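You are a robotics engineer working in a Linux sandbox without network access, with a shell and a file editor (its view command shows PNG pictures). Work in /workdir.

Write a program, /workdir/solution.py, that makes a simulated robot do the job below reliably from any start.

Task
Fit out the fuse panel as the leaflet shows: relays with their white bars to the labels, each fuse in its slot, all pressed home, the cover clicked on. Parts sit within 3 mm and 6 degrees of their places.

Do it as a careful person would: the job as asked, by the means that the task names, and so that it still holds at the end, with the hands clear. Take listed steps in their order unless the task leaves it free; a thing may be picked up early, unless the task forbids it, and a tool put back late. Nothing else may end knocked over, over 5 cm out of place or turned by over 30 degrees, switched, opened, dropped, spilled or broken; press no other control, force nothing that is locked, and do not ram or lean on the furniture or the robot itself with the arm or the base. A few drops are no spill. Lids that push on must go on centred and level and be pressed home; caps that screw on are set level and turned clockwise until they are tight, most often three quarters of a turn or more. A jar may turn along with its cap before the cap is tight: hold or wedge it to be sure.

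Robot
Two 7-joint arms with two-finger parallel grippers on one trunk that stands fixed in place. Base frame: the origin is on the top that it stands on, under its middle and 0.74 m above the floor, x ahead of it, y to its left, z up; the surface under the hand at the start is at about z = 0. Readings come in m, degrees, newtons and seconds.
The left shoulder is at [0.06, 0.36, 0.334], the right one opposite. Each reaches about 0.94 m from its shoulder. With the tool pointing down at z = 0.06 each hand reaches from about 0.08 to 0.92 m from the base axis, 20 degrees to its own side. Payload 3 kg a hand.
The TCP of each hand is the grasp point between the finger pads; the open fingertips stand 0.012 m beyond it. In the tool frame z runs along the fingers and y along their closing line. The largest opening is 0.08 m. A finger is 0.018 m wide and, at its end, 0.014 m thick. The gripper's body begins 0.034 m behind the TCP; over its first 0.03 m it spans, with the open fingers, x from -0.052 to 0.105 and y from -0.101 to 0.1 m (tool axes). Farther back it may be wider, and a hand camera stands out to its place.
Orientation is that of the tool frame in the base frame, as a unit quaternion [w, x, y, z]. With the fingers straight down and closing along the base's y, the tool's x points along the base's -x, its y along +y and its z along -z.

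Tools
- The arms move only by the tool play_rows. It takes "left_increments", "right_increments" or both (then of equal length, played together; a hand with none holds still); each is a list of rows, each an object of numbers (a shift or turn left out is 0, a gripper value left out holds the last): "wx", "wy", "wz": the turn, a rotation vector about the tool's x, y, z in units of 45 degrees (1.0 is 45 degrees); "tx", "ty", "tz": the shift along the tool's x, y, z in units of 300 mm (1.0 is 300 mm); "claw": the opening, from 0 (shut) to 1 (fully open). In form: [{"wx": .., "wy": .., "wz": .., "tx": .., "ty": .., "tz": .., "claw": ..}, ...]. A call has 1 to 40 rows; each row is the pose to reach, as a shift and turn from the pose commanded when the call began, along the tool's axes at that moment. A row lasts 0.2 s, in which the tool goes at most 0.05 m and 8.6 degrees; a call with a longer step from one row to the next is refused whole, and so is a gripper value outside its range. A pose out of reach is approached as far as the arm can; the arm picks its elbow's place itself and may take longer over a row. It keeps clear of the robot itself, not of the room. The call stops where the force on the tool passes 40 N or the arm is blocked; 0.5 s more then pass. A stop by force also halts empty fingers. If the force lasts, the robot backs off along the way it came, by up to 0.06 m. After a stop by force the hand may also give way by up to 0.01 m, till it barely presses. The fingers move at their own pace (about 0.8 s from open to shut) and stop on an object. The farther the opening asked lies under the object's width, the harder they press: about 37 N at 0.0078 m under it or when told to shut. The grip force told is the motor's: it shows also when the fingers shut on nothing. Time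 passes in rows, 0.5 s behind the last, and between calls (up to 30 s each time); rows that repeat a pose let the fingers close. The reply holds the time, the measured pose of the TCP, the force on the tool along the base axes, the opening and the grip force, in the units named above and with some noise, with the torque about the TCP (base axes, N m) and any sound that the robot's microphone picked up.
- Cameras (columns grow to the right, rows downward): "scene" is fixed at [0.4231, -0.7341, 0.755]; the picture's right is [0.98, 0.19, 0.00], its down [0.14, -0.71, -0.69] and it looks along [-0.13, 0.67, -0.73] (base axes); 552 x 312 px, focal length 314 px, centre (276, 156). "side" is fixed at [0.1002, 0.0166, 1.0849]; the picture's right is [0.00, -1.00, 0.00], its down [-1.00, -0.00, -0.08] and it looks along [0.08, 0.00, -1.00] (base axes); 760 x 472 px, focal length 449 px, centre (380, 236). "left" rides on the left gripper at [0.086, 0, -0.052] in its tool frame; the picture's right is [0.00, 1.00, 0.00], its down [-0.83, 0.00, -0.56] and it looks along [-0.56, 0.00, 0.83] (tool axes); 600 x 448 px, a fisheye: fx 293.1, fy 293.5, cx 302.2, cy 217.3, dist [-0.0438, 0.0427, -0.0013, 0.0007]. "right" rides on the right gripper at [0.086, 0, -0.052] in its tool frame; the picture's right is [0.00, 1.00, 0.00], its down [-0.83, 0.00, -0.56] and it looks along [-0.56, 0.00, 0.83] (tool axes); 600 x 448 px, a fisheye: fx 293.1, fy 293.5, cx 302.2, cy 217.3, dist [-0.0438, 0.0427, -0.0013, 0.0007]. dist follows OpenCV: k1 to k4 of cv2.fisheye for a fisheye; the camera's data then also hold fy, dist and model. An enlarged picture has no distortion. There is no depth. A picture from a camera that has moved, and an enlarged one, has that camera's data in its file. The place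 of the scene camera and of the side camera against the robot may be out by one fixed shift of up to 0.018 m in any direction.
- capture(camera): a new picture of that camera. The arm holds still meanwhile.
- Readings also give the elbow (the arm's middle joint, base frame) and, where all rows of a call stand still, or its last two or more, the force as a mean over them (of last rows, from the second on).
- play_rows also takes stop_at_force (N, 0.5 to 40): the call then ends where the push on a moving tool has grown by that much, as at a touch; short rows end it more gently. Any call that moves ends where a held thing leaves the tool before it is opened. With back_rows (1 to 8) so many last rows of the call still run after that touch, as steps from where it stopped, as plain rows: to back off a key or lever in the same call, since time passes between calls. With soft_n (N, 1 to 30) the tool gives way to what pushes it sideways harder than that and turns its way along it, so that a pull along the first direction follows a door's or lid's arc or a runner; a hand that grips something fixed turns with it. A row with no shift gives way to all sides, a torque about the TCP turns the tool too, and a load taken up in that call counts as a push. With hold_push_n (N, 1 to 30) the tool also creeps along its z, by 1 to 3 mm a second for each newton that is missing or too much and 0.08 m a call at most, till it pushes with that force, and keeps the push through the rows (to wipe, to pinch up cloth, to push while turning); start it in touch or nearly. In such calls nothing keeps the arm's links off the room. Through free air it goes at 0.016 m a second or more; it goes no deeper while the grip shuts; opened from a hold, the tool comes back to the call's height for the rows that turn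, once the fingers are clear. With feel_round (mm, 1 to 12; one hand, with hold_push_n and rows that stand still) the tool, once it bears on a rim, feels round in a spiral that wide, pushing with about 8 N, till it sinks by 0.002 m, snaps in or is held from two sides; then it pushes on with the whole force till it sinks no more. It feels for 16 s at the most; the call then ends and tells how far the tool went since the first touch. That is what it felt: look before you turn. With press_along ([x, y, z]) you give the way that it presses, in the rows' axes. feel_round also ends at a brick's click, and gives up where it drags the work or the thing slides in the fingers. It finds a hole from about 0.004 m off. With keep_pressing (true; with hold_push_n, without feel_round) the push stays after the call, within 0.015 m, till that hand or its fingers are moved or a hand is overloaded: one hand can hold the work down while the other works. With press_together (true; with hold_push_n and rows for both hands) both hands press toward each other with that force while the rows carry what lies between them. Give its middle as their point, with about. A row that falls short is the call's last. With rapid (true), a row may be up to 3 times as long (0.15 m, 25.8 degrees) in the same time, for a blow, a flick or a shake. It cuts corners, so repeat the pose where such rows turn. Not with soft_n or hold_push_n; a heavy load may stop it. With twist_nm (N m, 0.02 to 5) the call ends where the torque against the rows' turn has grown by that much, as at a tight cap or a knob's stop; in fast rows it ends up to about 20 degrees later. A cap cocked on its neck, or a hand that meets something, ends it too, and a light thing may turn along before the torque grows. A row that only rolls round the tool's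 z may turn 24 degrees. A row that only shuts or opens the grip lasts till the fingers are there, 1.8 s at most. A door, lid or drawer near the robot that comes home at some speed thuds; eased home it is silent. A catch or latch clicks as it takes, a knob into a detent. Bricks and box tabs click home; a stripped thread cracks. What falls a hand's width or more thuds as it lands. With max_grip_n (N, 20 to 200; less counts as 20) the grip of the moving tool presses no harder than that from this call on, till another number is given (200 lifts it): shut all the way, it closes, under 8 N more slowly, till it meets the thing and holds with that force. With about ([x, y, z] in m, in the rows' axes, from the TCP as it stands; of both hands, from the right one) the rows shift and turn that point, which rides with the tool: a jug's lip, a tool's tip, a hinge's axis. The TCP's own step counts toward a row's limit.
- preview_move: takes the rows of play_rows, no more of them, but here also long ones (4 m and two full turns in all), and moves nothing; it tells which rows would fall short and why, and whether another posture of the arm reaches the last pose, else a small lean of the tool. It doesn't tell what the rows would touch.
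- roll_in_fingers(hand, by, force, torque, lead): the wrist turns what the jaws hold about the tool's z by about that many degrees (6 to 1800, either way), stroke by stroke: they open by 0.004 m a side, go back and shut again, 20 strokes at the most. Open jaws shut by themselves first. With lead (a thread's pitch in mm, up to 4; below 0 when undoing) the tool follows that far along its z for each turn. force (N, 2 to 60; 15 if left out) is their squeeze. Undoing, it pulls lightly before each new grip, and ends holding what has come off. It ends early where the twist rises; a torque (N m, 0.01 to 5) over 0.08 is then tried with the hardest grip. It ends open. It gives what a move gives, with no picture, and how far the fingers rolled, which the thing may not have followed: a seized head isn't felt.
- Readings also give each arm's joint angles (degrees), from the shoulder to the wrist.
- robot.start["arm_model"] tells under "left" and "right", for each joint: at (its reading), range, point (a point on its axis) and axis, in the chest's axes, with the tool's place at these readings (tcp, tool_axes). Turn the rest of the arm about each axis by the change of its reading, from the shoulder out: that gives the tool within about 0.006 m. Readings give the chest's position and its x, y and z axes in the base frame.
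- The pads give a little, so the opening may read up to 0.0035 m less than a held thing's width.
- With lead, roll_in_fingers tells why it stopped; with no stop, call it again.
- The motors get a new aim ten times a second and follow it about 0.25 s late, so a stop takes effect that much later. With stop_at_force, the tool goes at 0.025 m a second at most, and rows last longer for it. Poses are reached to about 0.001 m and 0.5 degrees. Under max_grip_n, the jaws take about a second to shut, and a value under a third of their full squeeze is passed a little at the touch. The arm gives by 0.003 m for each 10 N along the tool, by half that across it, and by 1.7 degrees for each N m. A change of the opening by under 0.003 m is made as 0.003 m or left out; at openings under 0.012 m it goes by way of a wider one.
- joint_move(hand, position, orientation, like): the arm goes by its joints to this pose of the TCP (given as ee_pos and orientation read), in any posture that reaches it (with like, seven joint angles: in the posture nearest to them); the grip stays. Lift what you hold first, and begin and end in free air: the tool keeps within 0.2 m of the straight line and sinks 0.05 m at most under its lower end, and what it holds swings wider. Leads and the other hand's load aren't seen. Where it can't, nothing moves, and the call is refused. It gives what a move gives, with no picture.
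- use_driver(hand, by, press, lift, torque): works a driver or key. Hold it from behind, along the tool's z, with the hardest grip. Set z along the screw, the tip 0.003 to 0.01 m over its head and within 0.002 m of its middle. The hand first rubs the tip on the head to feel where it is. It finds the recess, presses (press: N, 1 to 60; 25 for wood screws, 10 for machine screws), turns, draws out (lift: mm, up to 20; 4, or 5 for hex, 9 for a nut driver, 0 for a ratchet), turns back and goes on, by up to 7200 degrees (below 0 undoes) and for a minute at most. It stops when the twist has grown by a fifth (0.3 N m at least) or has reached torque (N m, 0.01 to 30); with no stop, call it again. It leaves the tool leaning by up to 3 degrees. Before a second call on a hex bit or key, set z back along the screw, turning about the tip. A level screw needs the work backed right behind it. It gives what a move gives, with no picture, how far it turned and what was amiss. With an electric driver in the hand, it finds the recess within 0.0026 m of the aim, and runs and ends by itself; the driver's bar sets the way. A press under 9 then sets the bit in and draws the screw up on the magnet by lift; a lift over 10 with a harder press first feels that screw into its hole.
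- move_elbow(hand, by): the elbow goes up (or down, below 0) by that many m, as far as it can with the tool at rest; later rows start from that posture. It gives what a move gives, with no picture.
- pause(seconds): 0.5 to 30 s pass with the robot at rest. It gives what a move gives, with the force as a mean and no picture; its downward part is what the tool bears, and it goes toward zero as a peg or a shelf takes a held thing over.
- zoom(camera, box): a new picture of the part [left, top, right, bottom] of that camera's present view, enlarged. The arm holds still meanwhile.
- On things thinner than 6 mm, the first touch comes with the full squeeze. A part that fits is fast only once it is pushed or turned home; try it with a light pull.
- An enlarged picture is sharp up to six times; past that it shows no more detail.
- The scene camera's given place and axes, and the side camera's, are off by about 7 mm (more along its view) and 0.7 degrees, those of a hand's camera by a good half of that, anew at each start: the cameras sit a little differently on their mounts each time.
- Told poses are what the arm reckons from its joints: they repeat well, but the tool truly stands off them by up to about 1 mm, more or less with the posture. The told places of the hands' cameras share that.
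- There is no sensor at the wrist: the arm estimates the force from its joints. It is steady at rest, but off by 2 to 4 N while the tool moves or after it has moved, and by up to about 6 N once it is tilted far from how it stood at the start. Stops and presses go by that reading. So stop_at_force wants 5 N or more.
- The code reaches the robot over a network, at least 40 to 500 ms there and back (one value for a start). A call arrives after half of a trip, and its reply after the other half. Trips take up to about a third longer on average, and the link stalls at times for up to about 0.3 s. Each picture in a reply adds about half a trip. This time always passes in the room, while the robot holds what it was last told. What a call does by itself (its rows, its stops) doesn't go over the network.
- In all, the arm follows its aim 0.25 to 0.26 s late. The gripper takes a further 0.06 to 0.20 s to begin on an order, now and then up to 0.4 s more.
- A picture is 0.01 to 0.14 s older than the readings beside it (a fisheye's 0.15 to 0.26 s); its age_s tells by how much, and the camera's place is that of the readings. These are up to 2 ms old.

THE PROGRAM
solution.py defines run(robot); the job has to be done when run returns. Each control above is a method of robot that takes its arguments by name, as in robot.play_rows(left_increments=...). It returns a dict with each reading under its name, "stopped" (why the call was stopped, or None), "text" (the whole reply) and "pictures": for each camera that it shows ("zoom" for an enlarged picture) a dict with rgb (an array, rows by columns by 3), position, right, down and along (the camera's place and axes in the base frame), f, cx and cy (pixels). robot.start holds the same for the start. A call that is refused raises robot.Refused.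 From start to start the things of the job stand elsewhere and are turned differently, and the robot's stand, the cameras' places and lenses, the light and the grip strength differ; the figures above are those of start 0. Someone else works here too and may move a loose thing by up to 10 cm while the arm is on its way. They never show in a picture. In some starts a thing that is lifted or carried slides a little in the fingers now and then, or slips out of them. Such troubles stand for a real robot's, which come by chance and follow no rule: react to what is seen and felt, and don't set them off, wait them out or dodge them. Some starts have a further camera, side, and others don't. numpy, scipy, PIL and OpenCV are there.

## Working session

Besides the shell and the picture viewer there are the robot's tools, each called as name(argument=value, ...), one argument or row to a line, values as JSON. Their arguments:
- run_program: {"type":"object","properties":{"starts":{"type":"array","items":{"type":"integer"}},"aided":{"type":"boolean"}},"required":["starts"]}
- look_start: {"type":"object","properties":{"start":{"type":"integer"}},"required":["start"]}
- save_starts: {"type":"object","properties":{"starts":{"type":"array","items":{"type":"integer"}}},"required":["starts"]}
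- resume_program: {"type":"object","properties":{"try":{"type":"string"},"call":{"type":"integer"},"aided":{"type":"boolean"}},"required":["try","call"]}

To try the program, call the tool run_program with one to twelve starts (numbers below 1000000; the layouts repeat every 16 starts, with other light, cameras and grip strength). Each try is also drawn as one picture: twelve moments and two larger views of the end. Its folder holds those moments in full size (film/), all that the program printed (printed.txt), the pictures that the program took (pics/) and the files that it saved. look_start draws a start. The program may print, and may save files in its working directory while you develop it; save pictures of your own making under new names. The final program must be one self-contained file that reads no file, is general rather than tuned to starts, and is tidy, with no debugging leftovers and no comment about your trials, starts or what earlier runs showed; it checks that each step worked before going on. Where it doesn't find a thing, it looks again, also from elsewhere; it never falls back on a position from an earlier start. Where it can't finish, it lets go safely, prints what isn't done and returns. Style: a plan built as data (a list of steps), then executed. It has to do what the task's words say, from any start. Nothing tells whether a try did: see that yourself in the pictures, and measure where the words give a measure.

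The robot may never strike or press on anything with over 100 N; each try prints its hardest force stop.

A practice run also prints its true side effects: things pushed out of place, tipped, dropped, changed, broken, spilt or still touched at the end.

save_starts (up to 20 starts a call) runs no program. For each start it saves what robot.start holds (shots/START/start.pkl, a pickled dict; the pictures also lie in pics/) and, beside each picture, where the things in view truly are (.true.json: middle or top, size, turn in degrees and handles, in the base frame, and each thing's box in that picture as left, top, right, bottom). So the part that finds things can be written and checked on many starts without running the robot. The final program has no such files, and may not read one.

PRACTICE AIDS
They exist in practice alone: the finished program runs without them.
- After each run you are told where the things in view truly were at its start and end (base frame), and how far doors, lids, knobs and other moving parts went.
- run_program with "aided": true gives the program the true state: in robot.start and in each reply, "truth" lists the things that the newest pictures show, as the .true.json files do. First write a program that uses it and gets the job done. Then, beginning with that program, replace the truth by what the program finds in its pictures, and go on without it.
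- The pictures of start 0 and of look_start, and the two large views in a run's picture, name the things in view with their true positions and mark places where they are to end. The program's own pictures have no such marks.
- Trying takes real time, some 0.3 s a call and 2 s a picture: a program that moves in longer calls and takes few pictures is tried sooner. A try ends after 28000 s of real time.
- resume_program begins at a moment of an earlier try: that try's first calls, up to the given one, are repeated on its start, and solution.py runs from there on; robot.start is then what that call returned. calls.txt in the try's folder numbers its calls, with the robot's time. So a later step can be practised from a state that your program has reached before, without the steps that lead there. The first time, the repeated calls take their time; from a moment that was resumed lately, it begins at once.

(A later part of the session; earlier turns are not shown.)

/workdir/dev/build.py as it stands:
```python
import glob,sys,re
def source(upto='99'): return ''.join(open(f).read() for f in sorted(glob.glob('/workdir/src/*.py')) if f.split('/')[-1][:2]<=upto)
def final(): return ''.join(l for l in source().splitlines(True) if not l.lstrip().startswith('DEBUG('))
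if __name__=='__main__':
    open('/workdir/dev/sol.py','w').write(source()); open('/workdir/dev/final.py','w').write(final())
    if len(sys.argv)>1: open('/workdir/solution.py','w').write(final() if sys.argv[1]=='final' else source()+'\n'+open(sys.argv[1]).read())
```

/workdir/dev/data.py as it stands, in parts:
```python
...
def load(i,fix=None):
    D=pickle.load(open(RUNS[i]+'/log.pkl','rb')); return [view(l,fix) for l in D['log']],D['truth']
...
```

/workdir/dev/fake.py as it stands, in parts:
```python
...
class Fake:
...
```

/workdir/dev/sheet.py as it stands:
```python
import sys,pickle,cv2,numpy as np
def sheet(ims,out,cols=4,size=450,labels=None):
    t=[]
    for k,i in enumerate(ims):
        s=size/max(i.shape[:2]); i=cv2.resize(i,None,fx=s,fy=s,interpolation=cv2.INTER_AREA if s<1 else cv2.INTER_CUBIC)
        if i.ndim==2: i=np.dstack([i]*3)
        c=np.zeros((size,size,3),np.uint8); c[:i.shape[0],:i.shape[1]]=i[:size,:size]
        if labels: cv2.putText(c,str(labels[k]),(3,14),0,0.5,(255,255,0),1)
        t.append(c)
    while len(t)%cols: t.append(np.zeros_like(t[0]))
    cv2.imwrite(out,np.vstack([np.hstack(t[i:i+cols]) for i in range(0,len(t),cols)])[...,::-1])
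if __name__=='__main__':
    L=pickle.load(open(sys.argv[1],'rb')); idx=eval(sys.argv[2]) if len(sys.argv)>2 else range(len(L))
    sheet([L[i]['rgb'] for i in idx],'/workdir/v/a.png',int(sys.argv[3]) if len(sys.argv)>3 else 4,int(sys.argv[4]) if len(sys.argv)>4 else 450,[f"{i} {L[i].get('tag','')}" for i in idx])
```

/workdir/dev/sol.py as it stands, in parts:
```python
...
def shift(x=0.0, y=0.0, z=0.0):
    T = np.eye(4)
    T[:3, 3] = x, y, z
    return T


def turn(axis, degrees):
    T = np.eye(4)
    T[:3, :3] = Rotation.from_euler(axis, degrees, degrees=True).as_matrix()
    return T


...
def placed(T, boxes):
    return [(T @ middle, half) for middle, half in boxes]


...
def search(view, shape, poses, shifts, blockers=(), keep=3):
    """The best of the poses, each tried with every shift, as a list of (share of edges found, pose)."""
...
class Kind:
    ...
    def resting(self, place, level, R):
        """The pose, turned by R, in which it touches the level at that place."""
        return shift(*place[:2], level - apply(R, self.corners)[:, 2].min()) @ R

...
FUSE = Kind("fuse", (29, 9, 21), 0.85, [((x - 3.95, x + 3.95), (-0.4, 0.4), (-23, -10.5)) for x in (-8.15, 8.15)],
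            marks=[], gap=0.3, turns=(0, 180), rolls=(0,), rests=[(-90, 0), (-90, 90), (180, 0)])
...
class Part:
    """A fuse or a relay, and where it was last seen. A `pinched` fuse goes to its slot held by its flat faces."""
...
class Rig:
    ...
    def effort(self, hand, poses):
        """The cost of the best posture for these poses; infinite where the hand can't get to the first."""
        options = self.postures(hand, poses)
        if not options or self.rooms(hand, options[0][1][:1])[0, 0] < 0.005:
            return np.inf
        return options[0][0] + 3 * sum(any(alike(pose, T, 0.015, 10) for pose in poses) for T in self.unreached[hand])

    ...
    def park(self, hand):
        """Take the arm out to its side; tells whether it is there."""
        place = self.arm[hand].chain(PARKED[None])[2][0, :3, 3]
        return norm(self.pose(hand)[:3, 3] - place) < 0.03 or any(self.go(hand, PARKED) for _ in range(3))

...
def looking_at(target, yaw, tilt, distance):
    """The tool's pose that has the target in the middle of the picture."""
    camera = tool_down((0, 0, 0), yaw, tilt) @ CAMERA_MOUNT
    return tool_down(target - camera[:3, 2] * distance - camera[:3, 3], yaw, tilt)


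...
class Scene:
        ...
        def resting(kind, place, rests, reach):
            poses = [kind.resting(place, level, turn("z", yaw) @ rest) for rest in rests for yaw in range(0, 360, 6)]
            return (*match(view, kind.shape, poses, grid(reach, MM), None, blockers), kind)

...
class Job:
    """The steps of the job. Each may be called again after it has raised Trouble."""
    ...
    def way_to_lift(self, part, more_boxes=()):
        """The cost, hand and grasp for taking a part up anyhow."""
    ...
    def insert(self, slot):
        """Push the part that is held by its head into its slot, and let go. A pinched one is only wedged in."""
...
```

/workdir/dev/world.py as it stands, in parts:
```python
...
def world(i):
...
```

View /workdir/v/a.png

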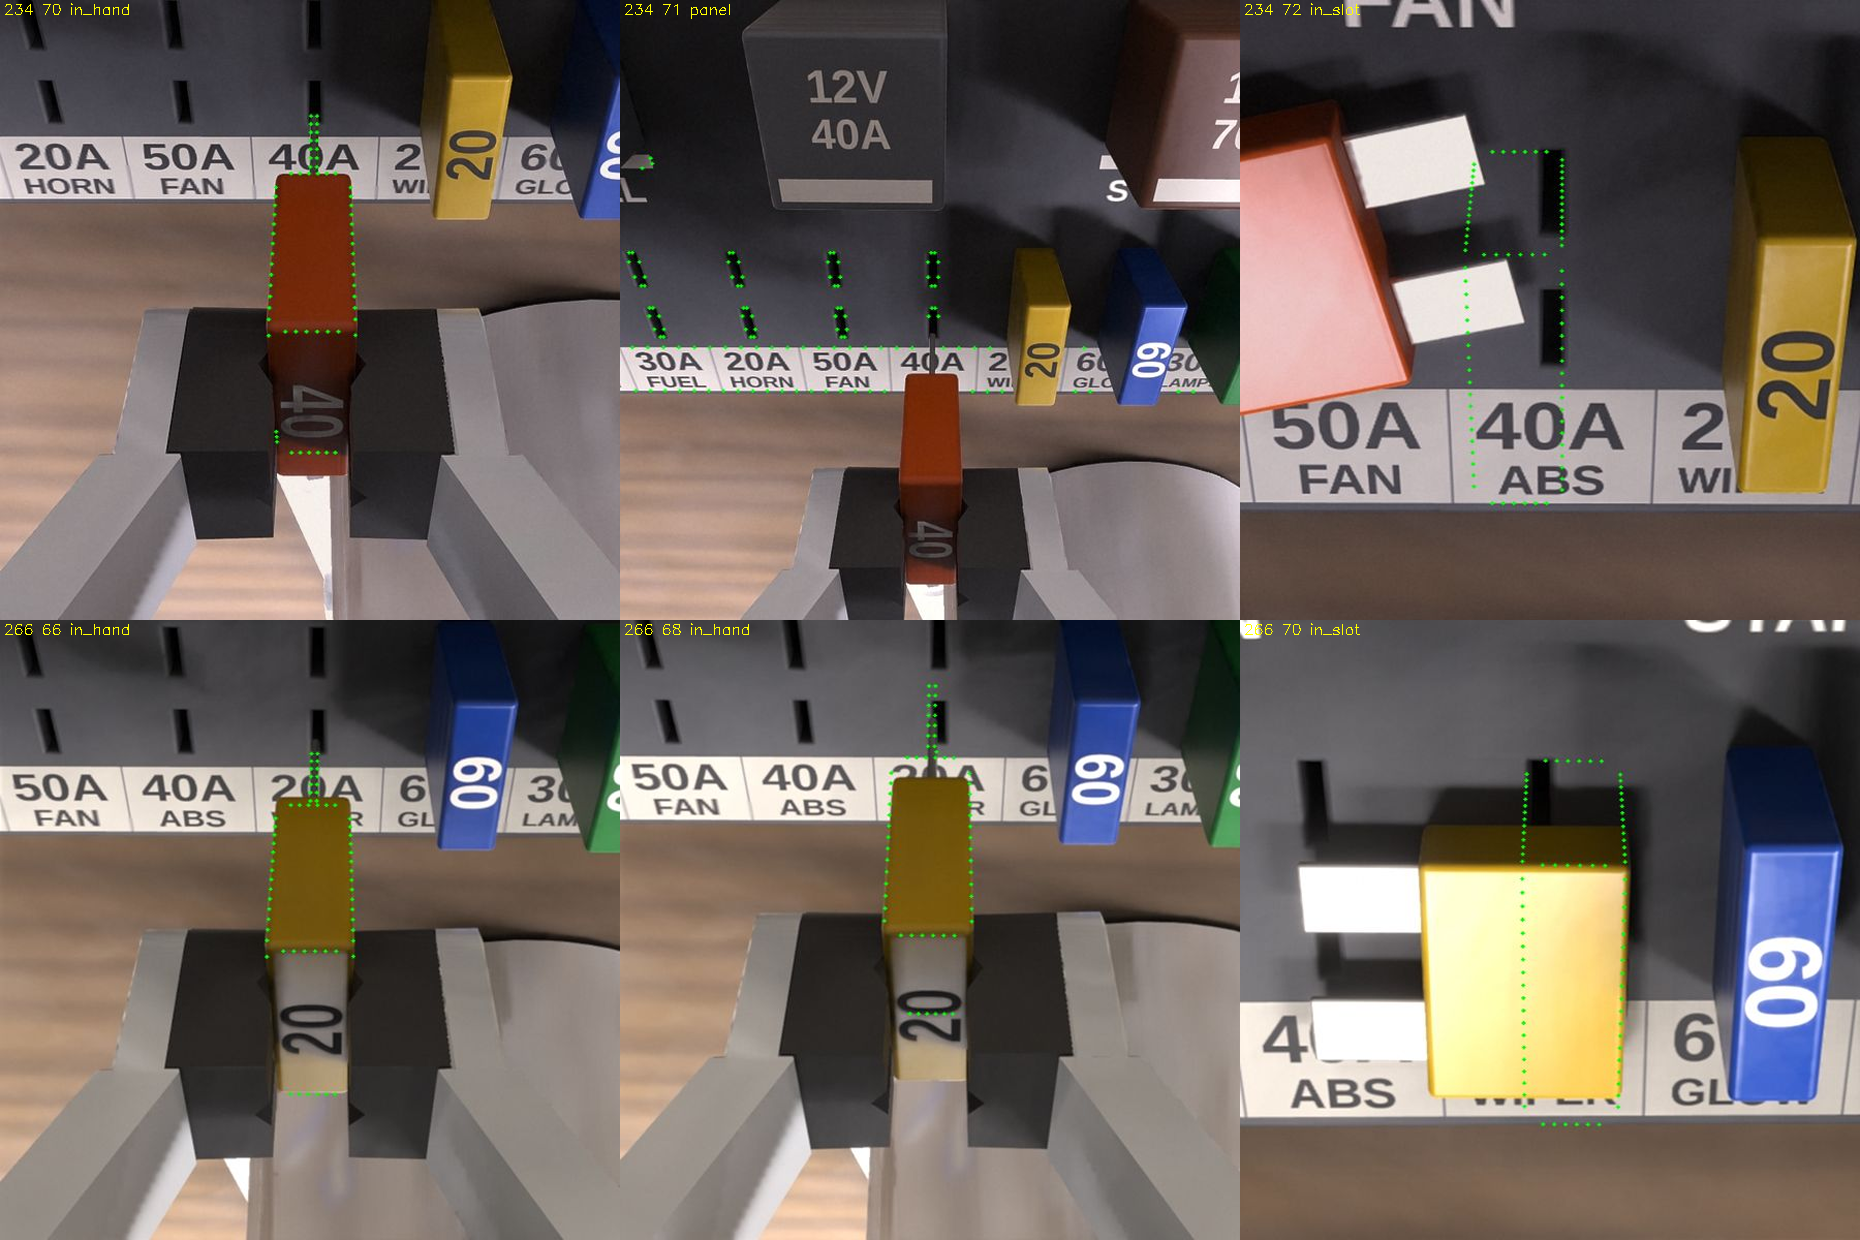

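```bash
cd /workdir; grep -A40 "step fit the orange" runs/037_start266/log.txt | cut -c1-200 | head -60; cd dev; cat t_calls.py; python3 t_calls.py 037_start266 left 664 684 | cut -c1-220
```

```text
1070.5 c603 step fit the orange fuse
1070.5 c603 direct (the orange fuse, right, 1.338, 0.6103)
1084.5 c609 #88 hover (0.838, [0.16 0.15 -0.51 0.18 0.10 -0.25])
1090.4 c612 picked (right, 0.028)
1101.3 c616   joint_move heard: thud
1101.3 c616   joint_move stopped (right hand): the held thing left the tool; the commanded pose is now the measured one
1101.3 c616   posture (right, (-27, 50, 48, 133, -78, -11, 47), (-6.9, 35.4, 41.5, 127.2, -63.8, -6.3, 39.2))
1101.3 c616 trouble fit the orange fuse: the orange fuse is not in the right hand
1113.8 c624 #89 identify (((0.94, f)), (0.457, 0.051, 0.005), 130, 130, orange)
1113.8 c624 restage (the orange fuse, left, 0.1183, 0.02695)
1122.5 c627 #90 hover (0.9551, [-0.51 -0.02 0.15 0.27 0.04 0.09])
1128.3 c630 picked (left, 0.0283)
1143.6 c637 #91 identify (((0.95, f)), (0.296, -0.018, 0.023), 137, 137, orange)
1143.6 c637 direct (the orange fuse, right, 1.159, 0.6103)
1158.8 c645 #92 hover (0.9188, [-1.20 0.14 -2.40 -0.42 0.44 -0.16])
1164.1 c648 picked (right, 0.028)
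1165.9 c649   play_rows heard: thud
1165.9 c649   play_rows stopped in row 7 (right hand): the held thing left the tool; the commanded pose is now the measured one
1165.9 c649 trouble fit the orange fuse: the orange fuse is not in the right hand
1171.5 c652 #93 identify (((0.91, f)), (0.294, 0.039, 0.022), 135, 135, orange)
1171.5 c652 direct (the orange fuse, right, 1.435, 0.6103)
1186.0 c655 #94 hover (0.8435, [-0.48 -0.33 -1.42 0.15 0.29 -0.11])
1191.2 c658 picked (right, 0.028)
1193.2 c659 refused joint_move was refused: it found no way there; nothing moved
1193.2 c660   preview_move right hand would fall short: row 1 (row 1: joint 5, 7 at its end (1 is at the shoulder); short by 0.046 m and 46.0 degrees; another posture of the arm reaches the last pose)
1196.5 c661 refused joint_move was refused: it found no way there; nothing moved
1198.6 c662 refused joint_move was refused: it found no way there; nothing moved
1202.5 c666 #95 in_hand ((0.8355), [-0.66 4.95 3.54 -2.51 -0.13 -0.17])
1216.8 c673 #96 taker ((0.9242), [0.08 -1.16 -2.80 0.03 0.89 0.20])
1220.6 c675 took (0.0078, [-1.10 1.80 -0.50], [1.70 1.80 1.30])
1238.2 c683   joint_move stopped (left hand): the held thing left the tool; the commanded pose is now the measured one
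1238.2 c683 trouble fit the orange fuse: the orange fuse is not in the left hand
1243.3 c686 #97 identify (((0.3, f), (0.34, f), (0.37, f), (0.77, f), (0.29, f), (0.46, f)), (0.37, -0.092, 0.009), 51, 116, None)
1243.3 c687 #98 identify (((0.76, f), (0.25, f), (0.76, f)), (0.286, -0.283, 0.038), 29, 184, None)
1271.0 c693 #99 identify (((0.23, f), (0.45, f), (0.48, f), (0.38, f), (0.27, f), (0.72, f)), (0.289, -0.272, 0.037), 41, 141, None)
1289.2 c699 #100 identify (((0.62, f), (0.42, f), (0.68, f), (0.73, f), (0.79, f), (0.54, f)), (0.302, -0.273, 0.035), 39, 136, None)
1313.7 c704 #101 identify (((0.58, f), (0.48, f), (0.56, f), (0.78, f), (0.78, f), (0.42, f)), (0.294, -0.269, 0.031), 38, 142, None)
1313.7 c705 #102 identify (((0.32, f), (0.54, f), (0.54, f), (0.55, f), (0.55, f), (0.27, f)), (0.239, -0.304, 0.041), 106, 129, yellow)
1358.3 c719 #103 overview left
1358.3 c719 #104 overview left
1358.3 c719 #105 overview left
import sys,pickle,re,glob
c,s=pickle.load(open(glob.glob('/workdir/runs/%s/calls.pkl'%sys.argv[1])[0],'rb'))
hand=sys.argv[2]
for k in range(int(sys.argv[3]),int(sys.argv[4])+1):
    n,a,t=c[k-1]; g=lambda key:(re.search(hand+'_'+key+r': (.*)',t) or [0,''])[1]
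    print(k,n[:6],{x:y for x,y in a.items() if x.startswith('stop')} or '',g('ee_pos'),g('orientation'),g('ft_force'),g('opening'),[l[:130] for l in t.split('\n') if l.startswith(('stopped','heard'))] or '')
664 joint_  [0.2724, 0.7607, 0.4562] [0.002, 0.255, 0.967, 0.006] [-0.7, 0.3, 0.6] 0.037 
665 play_r  [0.2721, 0.7609, 0.4561] [0.002, 0.255, 0.967, 0.006] [-0.4, -0.5, -0.6] 0.037 
666 zoom      
667 play_r  [0.2722, 0.7608, 0.4561] [0.002, 0.255, 0.967, 0.006] [-0.4, -0.5, -0.6] 0.0218 
668 joint_  [0.5776, 0.3988, 0.3502] [0.169, 0.303, 0.932, -0.106] [-0.7, 1.5, -0.4] 0.0218 
669 joint_  [0.4641, 0.0875, 0.3234] [0.043, 0.565, 0.796, -0.216] [-1.5, 0.9, -2.6] 0.0218 
670 joint_  [0.4106, 0.0417, 0.1566] [0.077, 0.327, 0.836, -0.435] [-1.6, 1.8, -1.9] 0.0218 
671 joint_  [0.305, 0.069, 0.1715] [0.0, -0.001, 0.877, -0.48] [-1.3, 0.7, -2.0] 0.0218 
672 play_r  [0.3054, 0.0348, 0.1498] [0.0, 0.001, 0.877, -0.481] [-2.5, 1.9, -2.2] 0.0218 
673 zoom      
674 play_r {'stop_at_force': 7} [0.3057, 0.0064, 0.1334] [-0.004, 0.002, 0.878, -0.479] [-1.1, 1.8, -0.9] 0.0218 
675 play_r  [0.3057, 0.0064, 0.1333] [-0.004, 0.002, 0.878, -0.479] [-1.1, 1.8, -0.5] 0.0078 
676 play_r  [0.3057, 0.0064, 0.1333] [-0.004, 0.002, 0.878, -0.479] [-1.0, 1.8, -0.6] 0.0078 
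677 play_r  [0.3057, 0.0063, 0.1333] [-0.004, 0.002, 0.878, -0.479] [-0.4, 2.7, -1.0] 0.0078 
678 joint_  [0.3057, 0.0064, 0.1333] [-0.004, 0.002, 0.878, -0.479] [-0.5, 2.9, -0.7] 0.0078 
679 joint_  [0.3057, 0.0064, 0.1333] [-0.004, 0.002, 0.878, -0.479] [-0.5, 2.7, -0.7] 0.0078 
680 joint_  [0.3057, 0.0063, 0.1333] [-0.004, 0.002, 0.878, -0.479] [-0.5, 2.8, -0.8] 0.0078 
681 joint_  [0.3055, 0.0059, 0.1333] [-0.004, 0.002, 0.878, -0.479] [0.2, 2.8, -0.4] 0.0078 
682 joint_  [0.3439, -0.2971, 0.1693] [0.15, 0.987, 0.019, -0.047] [0.0, -0.2, -3.0] 0.0076 
683 joint_  [0.2696, -0.2892, 0.1397] [0.048, 0.999, 0.004, -0.024] [0.4, -0.6, -1.5] 0.0 ['stopped (left hand): the held thing left the tool; the commanded pose is now the measured one']
684 captur      
```

```bash
cd /workdir/dev; cat > t_falls.py <<'E'
import sys,glob,re,pickle,numpy as np
out=[]
for d in sorted(glob.glob('/workdir/runs/0*_start*')):
    b=int(d.split('/')[-1][:3])
    if b<int(sys.argv[1]): continue
    try: c,s=pickle.load(open(d+'/calls.pkl','rb'))
    except Exception: continue
    L=open(d+'/log.txt').read().split('\n')
    for k,l in enumerate(L):
        m=re.search(r' c(\d+) trouble .*the (\w+) (fuse|relay) is not in the (\w+) hand',l)
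        if not m: continue
        n,col,kind,hand=m.groups(); n=int(n)
        j=next((j for j in range(n-1,max(n-6,0),-1) if 'left the tool' in c[j][2]),None)
        if j is None: continue
        pos=np.array(eval(re.search(hand+r'_ee_pos: (.*)',c[j][2])[1]))
        f=None
        for l2 in L[k+1:]:
            m2=re.search(r'identify .*\), \(([-\d.]+), ([-\d.]+), ([-\d.]+)\), \d+, \d+, (\w+)\)',l2)
            if m2 and m2[4]==col and max(map(float,re.findall(r'\(([\d.]+), [fr]\)',l2)))>0.6: f=np.array([float(x) for x in m2.groups()[:3]]); break
            if ' step ' in l2 or 'picked' in l2: break
        out.append((d.split('/')[-1],n,kind,hand,c[j][0],pos.round(2),None if f is None else f.round(2),-1 if f is None else round(float(np.hypot(*(f-pos)[:2])),3)))
print(len(out))
D=np.array([o[-1] for o in out]); print(np.percentile(D[D>=0],[50,75,90,95,100]),(D<0).sum())
for o in out:
    if o[-1]<0 or o[-1]>0.1: print(*o)
print('heights',np.percentile([o[5][2] for o in out],[10,50,75,90,100]))
E
python3 t_falls.py 13
```

```text
46
[0.033  0.086  0.1204 0.1506 0.244 ] 7
013_start34 326 relay left joint_move [0.5  0.01 0.3 ] None -1
013_start34 531 fuse right joint_move [0.38 0.08 0.2 ] None -1
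013_start35 92 relay right play_rows [0.14 0.1  0.12] None -1
013_start36 83 relay right play_rows [ 0.42 -0.04  0.1 ] None -1
013_start38 149 relay right play_rows [ 0.42 -0.2   0.12] None -1
013_start44 365 fuse left joint_move [ 0.34 -0.18  0.14] None -1
013_start44 478 fuse left joint_move [ 0.33 -0.13  0.14] None -1
024_start71 163 relay left joint_move [0.43 0.19 0.2 ] [0.5  0.12 0.01] 0.104
024_start78 442 fuse left joint_move [ 0.4  -0.05  0.31] [ 0.5  -0.12  0.  ] 0.12
026_start89 594 fuse right joint_move [ 0.51 -0.09  0.18] [ 0.4  -0.18  0.  ] 0.141
029_start28 255 relay right joint_move [ 0.41 -0.16  0.19] [0.39 0.08 0.01] 0.237
030_start207 272 fuse left joint_move [ 0.49 -0.02  0.29] [0.57 0.06 0.02] 0.109
030_start207 460 fuse left joint_move [0.3  0.07 0.11] [0.19 0.11 0.  ] 0.122
037_start236 348 relay right play_rows [ 0.41 -0.1   0.13] [ 0.17 -0.16  0.01] 0.244
037_start236 434 fuse right joint_move [ 0.4  -0.32  0.17] [ 0.44 -0.41  0.  ] 0.103
heights [0.08   0.12   0.1575 0.2    0.31  ]
```

```bash
cd /workdir/dev; ls ../runs/037_start266/film ../runs/037_start266/*.png ../runs/037_start266/*.txt 2>/dev/null | head -30; cat fake.py
```

```text
../runs/037_start266/calls.txt
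../runs/037_start266/film.png
../runs/037_start266/log.txt
../runs/037_start266/printed.txt

../runs/037_start266/film:
00_0s.png
01_102s.png
02_225s.png
03_346s.png
04_684s.png
05_1043s.png
06_1436s.png
07_1981s.png
08_2759s.png
09_3232s.png
10_3817s.png
11_4429s.png
"""Kinematic stand-in: runs the job's planning on a layout's true poses."""
import sys,pickle,time,traceback; sys.path.insert(0,'/workdir/dev')
import numpy as np, sol as S
from world import world
from layouts import layout
from scipy.spatial.transform import Rotation
MM=0.001
class Refused(Exception): pass
class Fake:
    Refused=Refused
    def __init__(s,i):
        s.start=pickle.load(open(f'/workdir/shots/{i}/start.pkl','rb')); chest=np.array(s.start['chest position'])
        s.arm={h:S.Arm(s.start['arm_model'][h],chest) for h in S.HANDS}
        s.q={h:np.radians(s.start[h+'_joint angles']) for h in S.HANDS}; s.open={h:0.08 for h in S.HANDS}
        s.T={h:s.arm[h].chain(s.q[h][None])[2][0] for h in S.HANDS}; s.n=0; s.nj=0; s.short=0
    def reply(s,text=''):
        r={'stopped':None,'text':text}; s.n+=1
        for h in S.HANDS:
            r[h+'_ee_pos']=s.T[h][:3,3].tolist(); r[h+'_orientation']=np.roll(Rotation.from_matrix(s.T[h][:3,:3]).as_quat(),1).tolist()
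            r[h+'_joint angles']=np.degrees(s.q[h]).tolist(); r[h+'_opening']=s.open[h]; r[h+'_ft_force']=[0,0,0]
        return r
    def joint_move(s,hand,position,orientation,like):
        T=S.shift(*position); T[:3,:3]=Rotation.from_quat(np.roll(orientation,-1)).as_matrix(); s.T[hand]=T; s.q[hand]=np.radians(like); s.nj+=1; return s.reply()
    def preview_move(s,**k): return s.reply('every row is in reach')
    def pause(s,**k): return s.reply()
    def play_rows(s,**k):
        for h in S.HANDS:
            rows=k.get(h+'_increments')
            if not rows: continue
            T0=s.T[h]; prev=np.zeros(6)
            for j,r in enumerate(rows):
                v=np.array([r[a] for a in('tx','ty','tz','wx','wy','wz')])*([0.3]*3+[np.pi/4]*3)
                assert S.norm(v[:3]-prev[:3])<0.05 and S.norm(v[3:]-prev[3:])<np.radians(8.6); prev=v
                if j%4==0 or j==len(rows)-1: q,ok=s.arm[h].solve(T0@S.twist(v),s.q[h][None],80); s.q[h]=q[0]
            if not ok[0]: s.short+=1; s.out.append('SHORT:%s:%s:%s'%(h,'>'.join(f.name for f in traceback.extract_stack()[-6:-4]),np.degrees(s.q[h]).round().astype(int).tolist()))
            s.T[h]=T0@S.twist(v)
            if 'claw' in r: s.open[h]=r['claw']*0.08 or s.width()
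        return s.reply('snap')
def play(i,verbose=False):
    parts,fixed,full,P,H=world(i); L=layout(i); R=Fake(i); out=R.out=[]; J=[None]
    def DEBUG(tag,view,info,thing=None,*a):
        if tag=='step': J[0]=thing
        if tag in('restage','direct'): out.append(f"{'R' if tag=='restage' else ''}{info[0][4:7]}{info[0].split()[2][0]}{info[1][0].upper()}{info[2]:.1f}"+(f'@{info[3]:.0f}' if 'cov' in info[0] else f'({S.norm(info[3])*100:.0f}cm,vs{info[4] or 99:.1f}{"o" if info[5] else ""})' if 'DRA' in info[0] else ''))
        if tag=='took' and J[0].hold.part.pinched: out.append('PINCH%s'%np.round(J[0].rig.pose(S.OTHER[J[0].hold.hand])[:3,0],1))
        if tag=='trouble':
            out.append('!!'+info); pickle.dump((R.q,R.T),open(f'/tmp/fake{i}.pkl','wb'))
            if verbose or sum(o.startswith('!!') for o in out)>4: raise SystemExit
    S.DEBUG=DEBUG
    R.width=lambda: 0.0175 if len(J[0].scene.seated)==11 or J[0].hold and J[0].hold.part is None else 0.0085 if J[0].hold and J[0].hold.part.pinched else 0.0283
    def survey(self):
        sc=self.scene; sc.panel=P; sc.holder=H; c=L['cover']; sc.cover=S.shift(*c['centre'][:2],0.043)@S.turn('z',c['yaw'])
        n=len(S.PANEL_BOXES)+len(S.HOLDER.boxes)+2; sc.surroundings=S.placed(S.shift(*P[:2,3]),S.ROOM_ROUND_PANEL)+fixed[n:n+2]; sc.loose=parts
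        for kind,colour in sc.missing(): sc.loose.append(S.Part(kind,kind.resting(H[:3,3]+[0.15,0.16,0],0,kind.rests[0]),colour))
        for h in S.HANDS: self.rig.park(h)
    S.PLAN[1]=S.PLAN[1]._replace(action=survey)
    S.Rig.look=lambda *a:None
    S.Scene.look_again=lambda *a:True
    S.Scene.part_in_hand=lambda s,h,k,held:held
    S.Scene.part_on_offer=lambda s,h,k,pose:(pose,np.eye(4))
    S.Scene.slot_seen=lambda s,h,slot,c:s.panel@slot
    S.Scene.height_in_slot=lambda *a:0
    S.Scene.cover_near=lambda s,v,T:T
    S.Scene.close_ups=lambda s,*a:iter([None])
    S.Scene.cover_over_panel=lambda s,h,held:(held,s.panel)
    if not hasattr(S.Job,'_let'):
        S.Job._let=S.Job.let_go
        def let(self): self.scene.last=self.rig.pose(self.hold.hand)@self.hold.pose; S.Job._let(self)
        S.Job.let_go=let
        S.Job._drag=S.Job.drag
        def drag(self,part,hand,tool,op,pull): self.scene.last=S.shift(*pull)@part.pose; S.Job._drag(self,part,hand,tool,op,pull)
        S.Job.drag=drag
    def identify(s,view,place,kinds,reach):
        T=s.last; k=kinds[0]; return S.Part(k,k.resting(T[:3,3],s.level_at(T[:3,3]),S.turn('z',S.heading(T[:3,2])-90)@k.rests[0]),None)
    S.Scene.identify=identify
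    t0=time.time(); S.print=lambda *a:None
    try: S.run(R)
    except SystemExit: pass
    print(i,' '.join(out),'| calls',R.n,'jm',R.nj,'short',R.short,'%.0fs'%(time.time()-t0),flush=True)
    return J[0]
if __name__=='__main__':
    for i in eval(sys.argv[1]): play(i)
```

View /workdir/start0/pics/000_side.png

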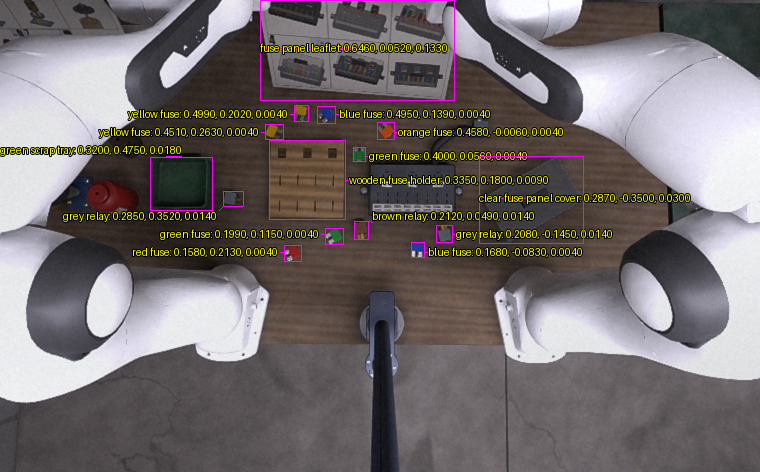

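```bash
cd /workdir; python3 dev/build.py >/dev/null; cd dev; cat > t_back.py <<'E'
import sys,pickle; sys.path.insert(0,'/workdir/dev')
import numpy as np, sol as S, fake
from world import world
S.DEBUG=lambda *a:None
parts,fixed,full,P,H=world(10); R=fake.Fake(10); R.out=[]
J=S.Job(R); sc=J.scene; sc.panel=P; sc.holder=H; sc.surroundings=S.placed(S.shift(*P[:2,3]),S.ROOM_ROUND_PANEL)
for h in S.HANDS: J.rig.park(h)
for x in (0.06,0.02,-0.02,-0.055):
    row=[]
    for y in (-0.23,-0.18,-0.13,-0.08):
        cs=[]
        for yaw in (20,80,130):
            p=S.Part(S.FUSE,S.FUSE.resting(np.array([x,y,0]),0,S.turn('z',yaw)@S.FUSE.rests[0]),'red'); sc.loose=[p]
            w=J.way_to_lift(p); cs.append('--' if w is None else '%s%.1f'%(w[1][0],w[0]))
        row.append(','.join(cs))
    print(x,row,flush=True)
for x,y in ((0.1,-0.17),(0.05,-0.17),(0.0,-0.17),(0.15,-0.17)):
    print(x,y,[(yaw,tilt,round(J.rig.effort('right',[S.looking_at(np.array([x,y,0]),yaw,tilt,0.43)]),1)) for yaw,tilt in ((180,34),(180,12),(0,20),(0,2),(90,15),(-90,15),(-45,20),(45,20))])
E
OMP_NUM_THREADS=1 python3 t_back.py
```

```text
0.06 ['l3.1,--,l4.4', 'l1.4,l6.1,l1.6', 'l0.6,l2.0,l2.2', 'l1.5,l6.0,l7.7']
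0.02 ['l2.9,--,l6.9', 'l1.6,r5.6,l2.2', 'l1.2,l3.2,l2.4', 'r2.4,--,r7.3']
-0.02 ['l3.2,--,l7.3', 'l1.2,r4.9,l2.7', 'l1.8,l6.8,l1.6', 'r3.2,--,l5.3']
-0.055 ['l3.2,--,l7.3', 'l1.0,r3.2,l2.3', 'r1.6,l6.5,l1.8', 'r4.1,--,l4.3']
0.1 -0.17 [(180, 34, np.float64(0.2)), (180, 12, np.float64(4.6)), (0, 20, np.float64(3.9)), (0, 2, np.float64(0.3)), (90, 15, np.float64(2.0)), (-90, 15, inf), (-45, 20, np.float64(1.0)), (45, 20, np.float64(5.3))]
0.05 -0.17 [(180, 34, np.float64(0.7)), (180, 12, np.float64(3.7)), (0, 20, np.float64(2.9)), (0, 2, np.float64(1.3)), (90, 15, np.float64(2.0)), (-90, 15, np.float64(3.6)), (-45, 20, np.float64(0.8)), (45, 20, np.float64(5.8))]
0.0 -0.17 [(180, 34, np.float64(3.0)), (180, 12, np.float64(1.6)), (0, 20, np.float64(1.5)), (0, 2, np.float64(3.2)), (90, 15, np.float64(2.1)), (-90, 15, np.float64(3.3)), (-45, 20, np.float64(0.4)), (45, 20, np.float64(4.0))]
0.15 -0.17 [(180, 34, np.float64(0.2)), (180, 12, np.float64(3.4)), (0, 20, np.float64(2.5)), (0, 2, np.float64(0.2)), (90, 15, np.float64(1.4)), (-90, 15, np.float64(2.1)), (-45, 20, np.float64(0.6)), (45, 20, np.float64(3.6))]
```

```bash
cd /workdir/dev; ls ../shots/*/pics/*side.png | head -20; python3 - <<'E'
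import cv2,glob
from sheet import sheet
fs=['/workdir/runs/037_start266/film/11_4429s.png']+[f for f in sorted(glob.glob('/workdir/runs/037_start266/d*_overview.jpg'))[4:13]]
print(fs)
sheet([cv2.imread(f)[...,::-1] for f in fs[:10]],'/workdir/v/a.png',4,470,[f.split('/')[-1] for f in fs])
E
```

```text
../shots/0/pics/000_side.png
../shots/1/pics/000_side.png
../shots/10/pics/000_side.png
../shots/11/pics/000_side.png
../shots/12/pics/000_side.png
../shots/13/pics/000_side.png
../shots/14/pics/000_side.png
../shots/15/pics/000_side.png
../shots/2/pics/000_side.png
../shots/3/pics/000_side.png
../shots/4/pics/000_side.png
../shots/5/pics/000_side.png
../shots/6/pics/000_side.png
../shots/7/pics/000_side.png
../shots/8/pics/000_side.png
../shots/9/pics/000_side.png
['/workdir/runs/037_start266/film/11_4429s.png', '/workdir/runs/037_start266/d103_overview.jpg', '/workdir/runs/037_start266/d104_overview.jpg', '/workdir/runs/037_start266/d105_overview.jpg', '/workdir/runs/037_start266/d106_overview.jpg', '/workdir/runs/037_start266/d107_overview.jpg', '/workdir/runs/037_start266/d133_overview.jpg', '/workdir/runs/037_start266/d134_overview.jpg', '/workdir/runs/037_start266/d135_overview.jpg', '/workdir/runs/037_start266/d136_overview.jpg']
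```

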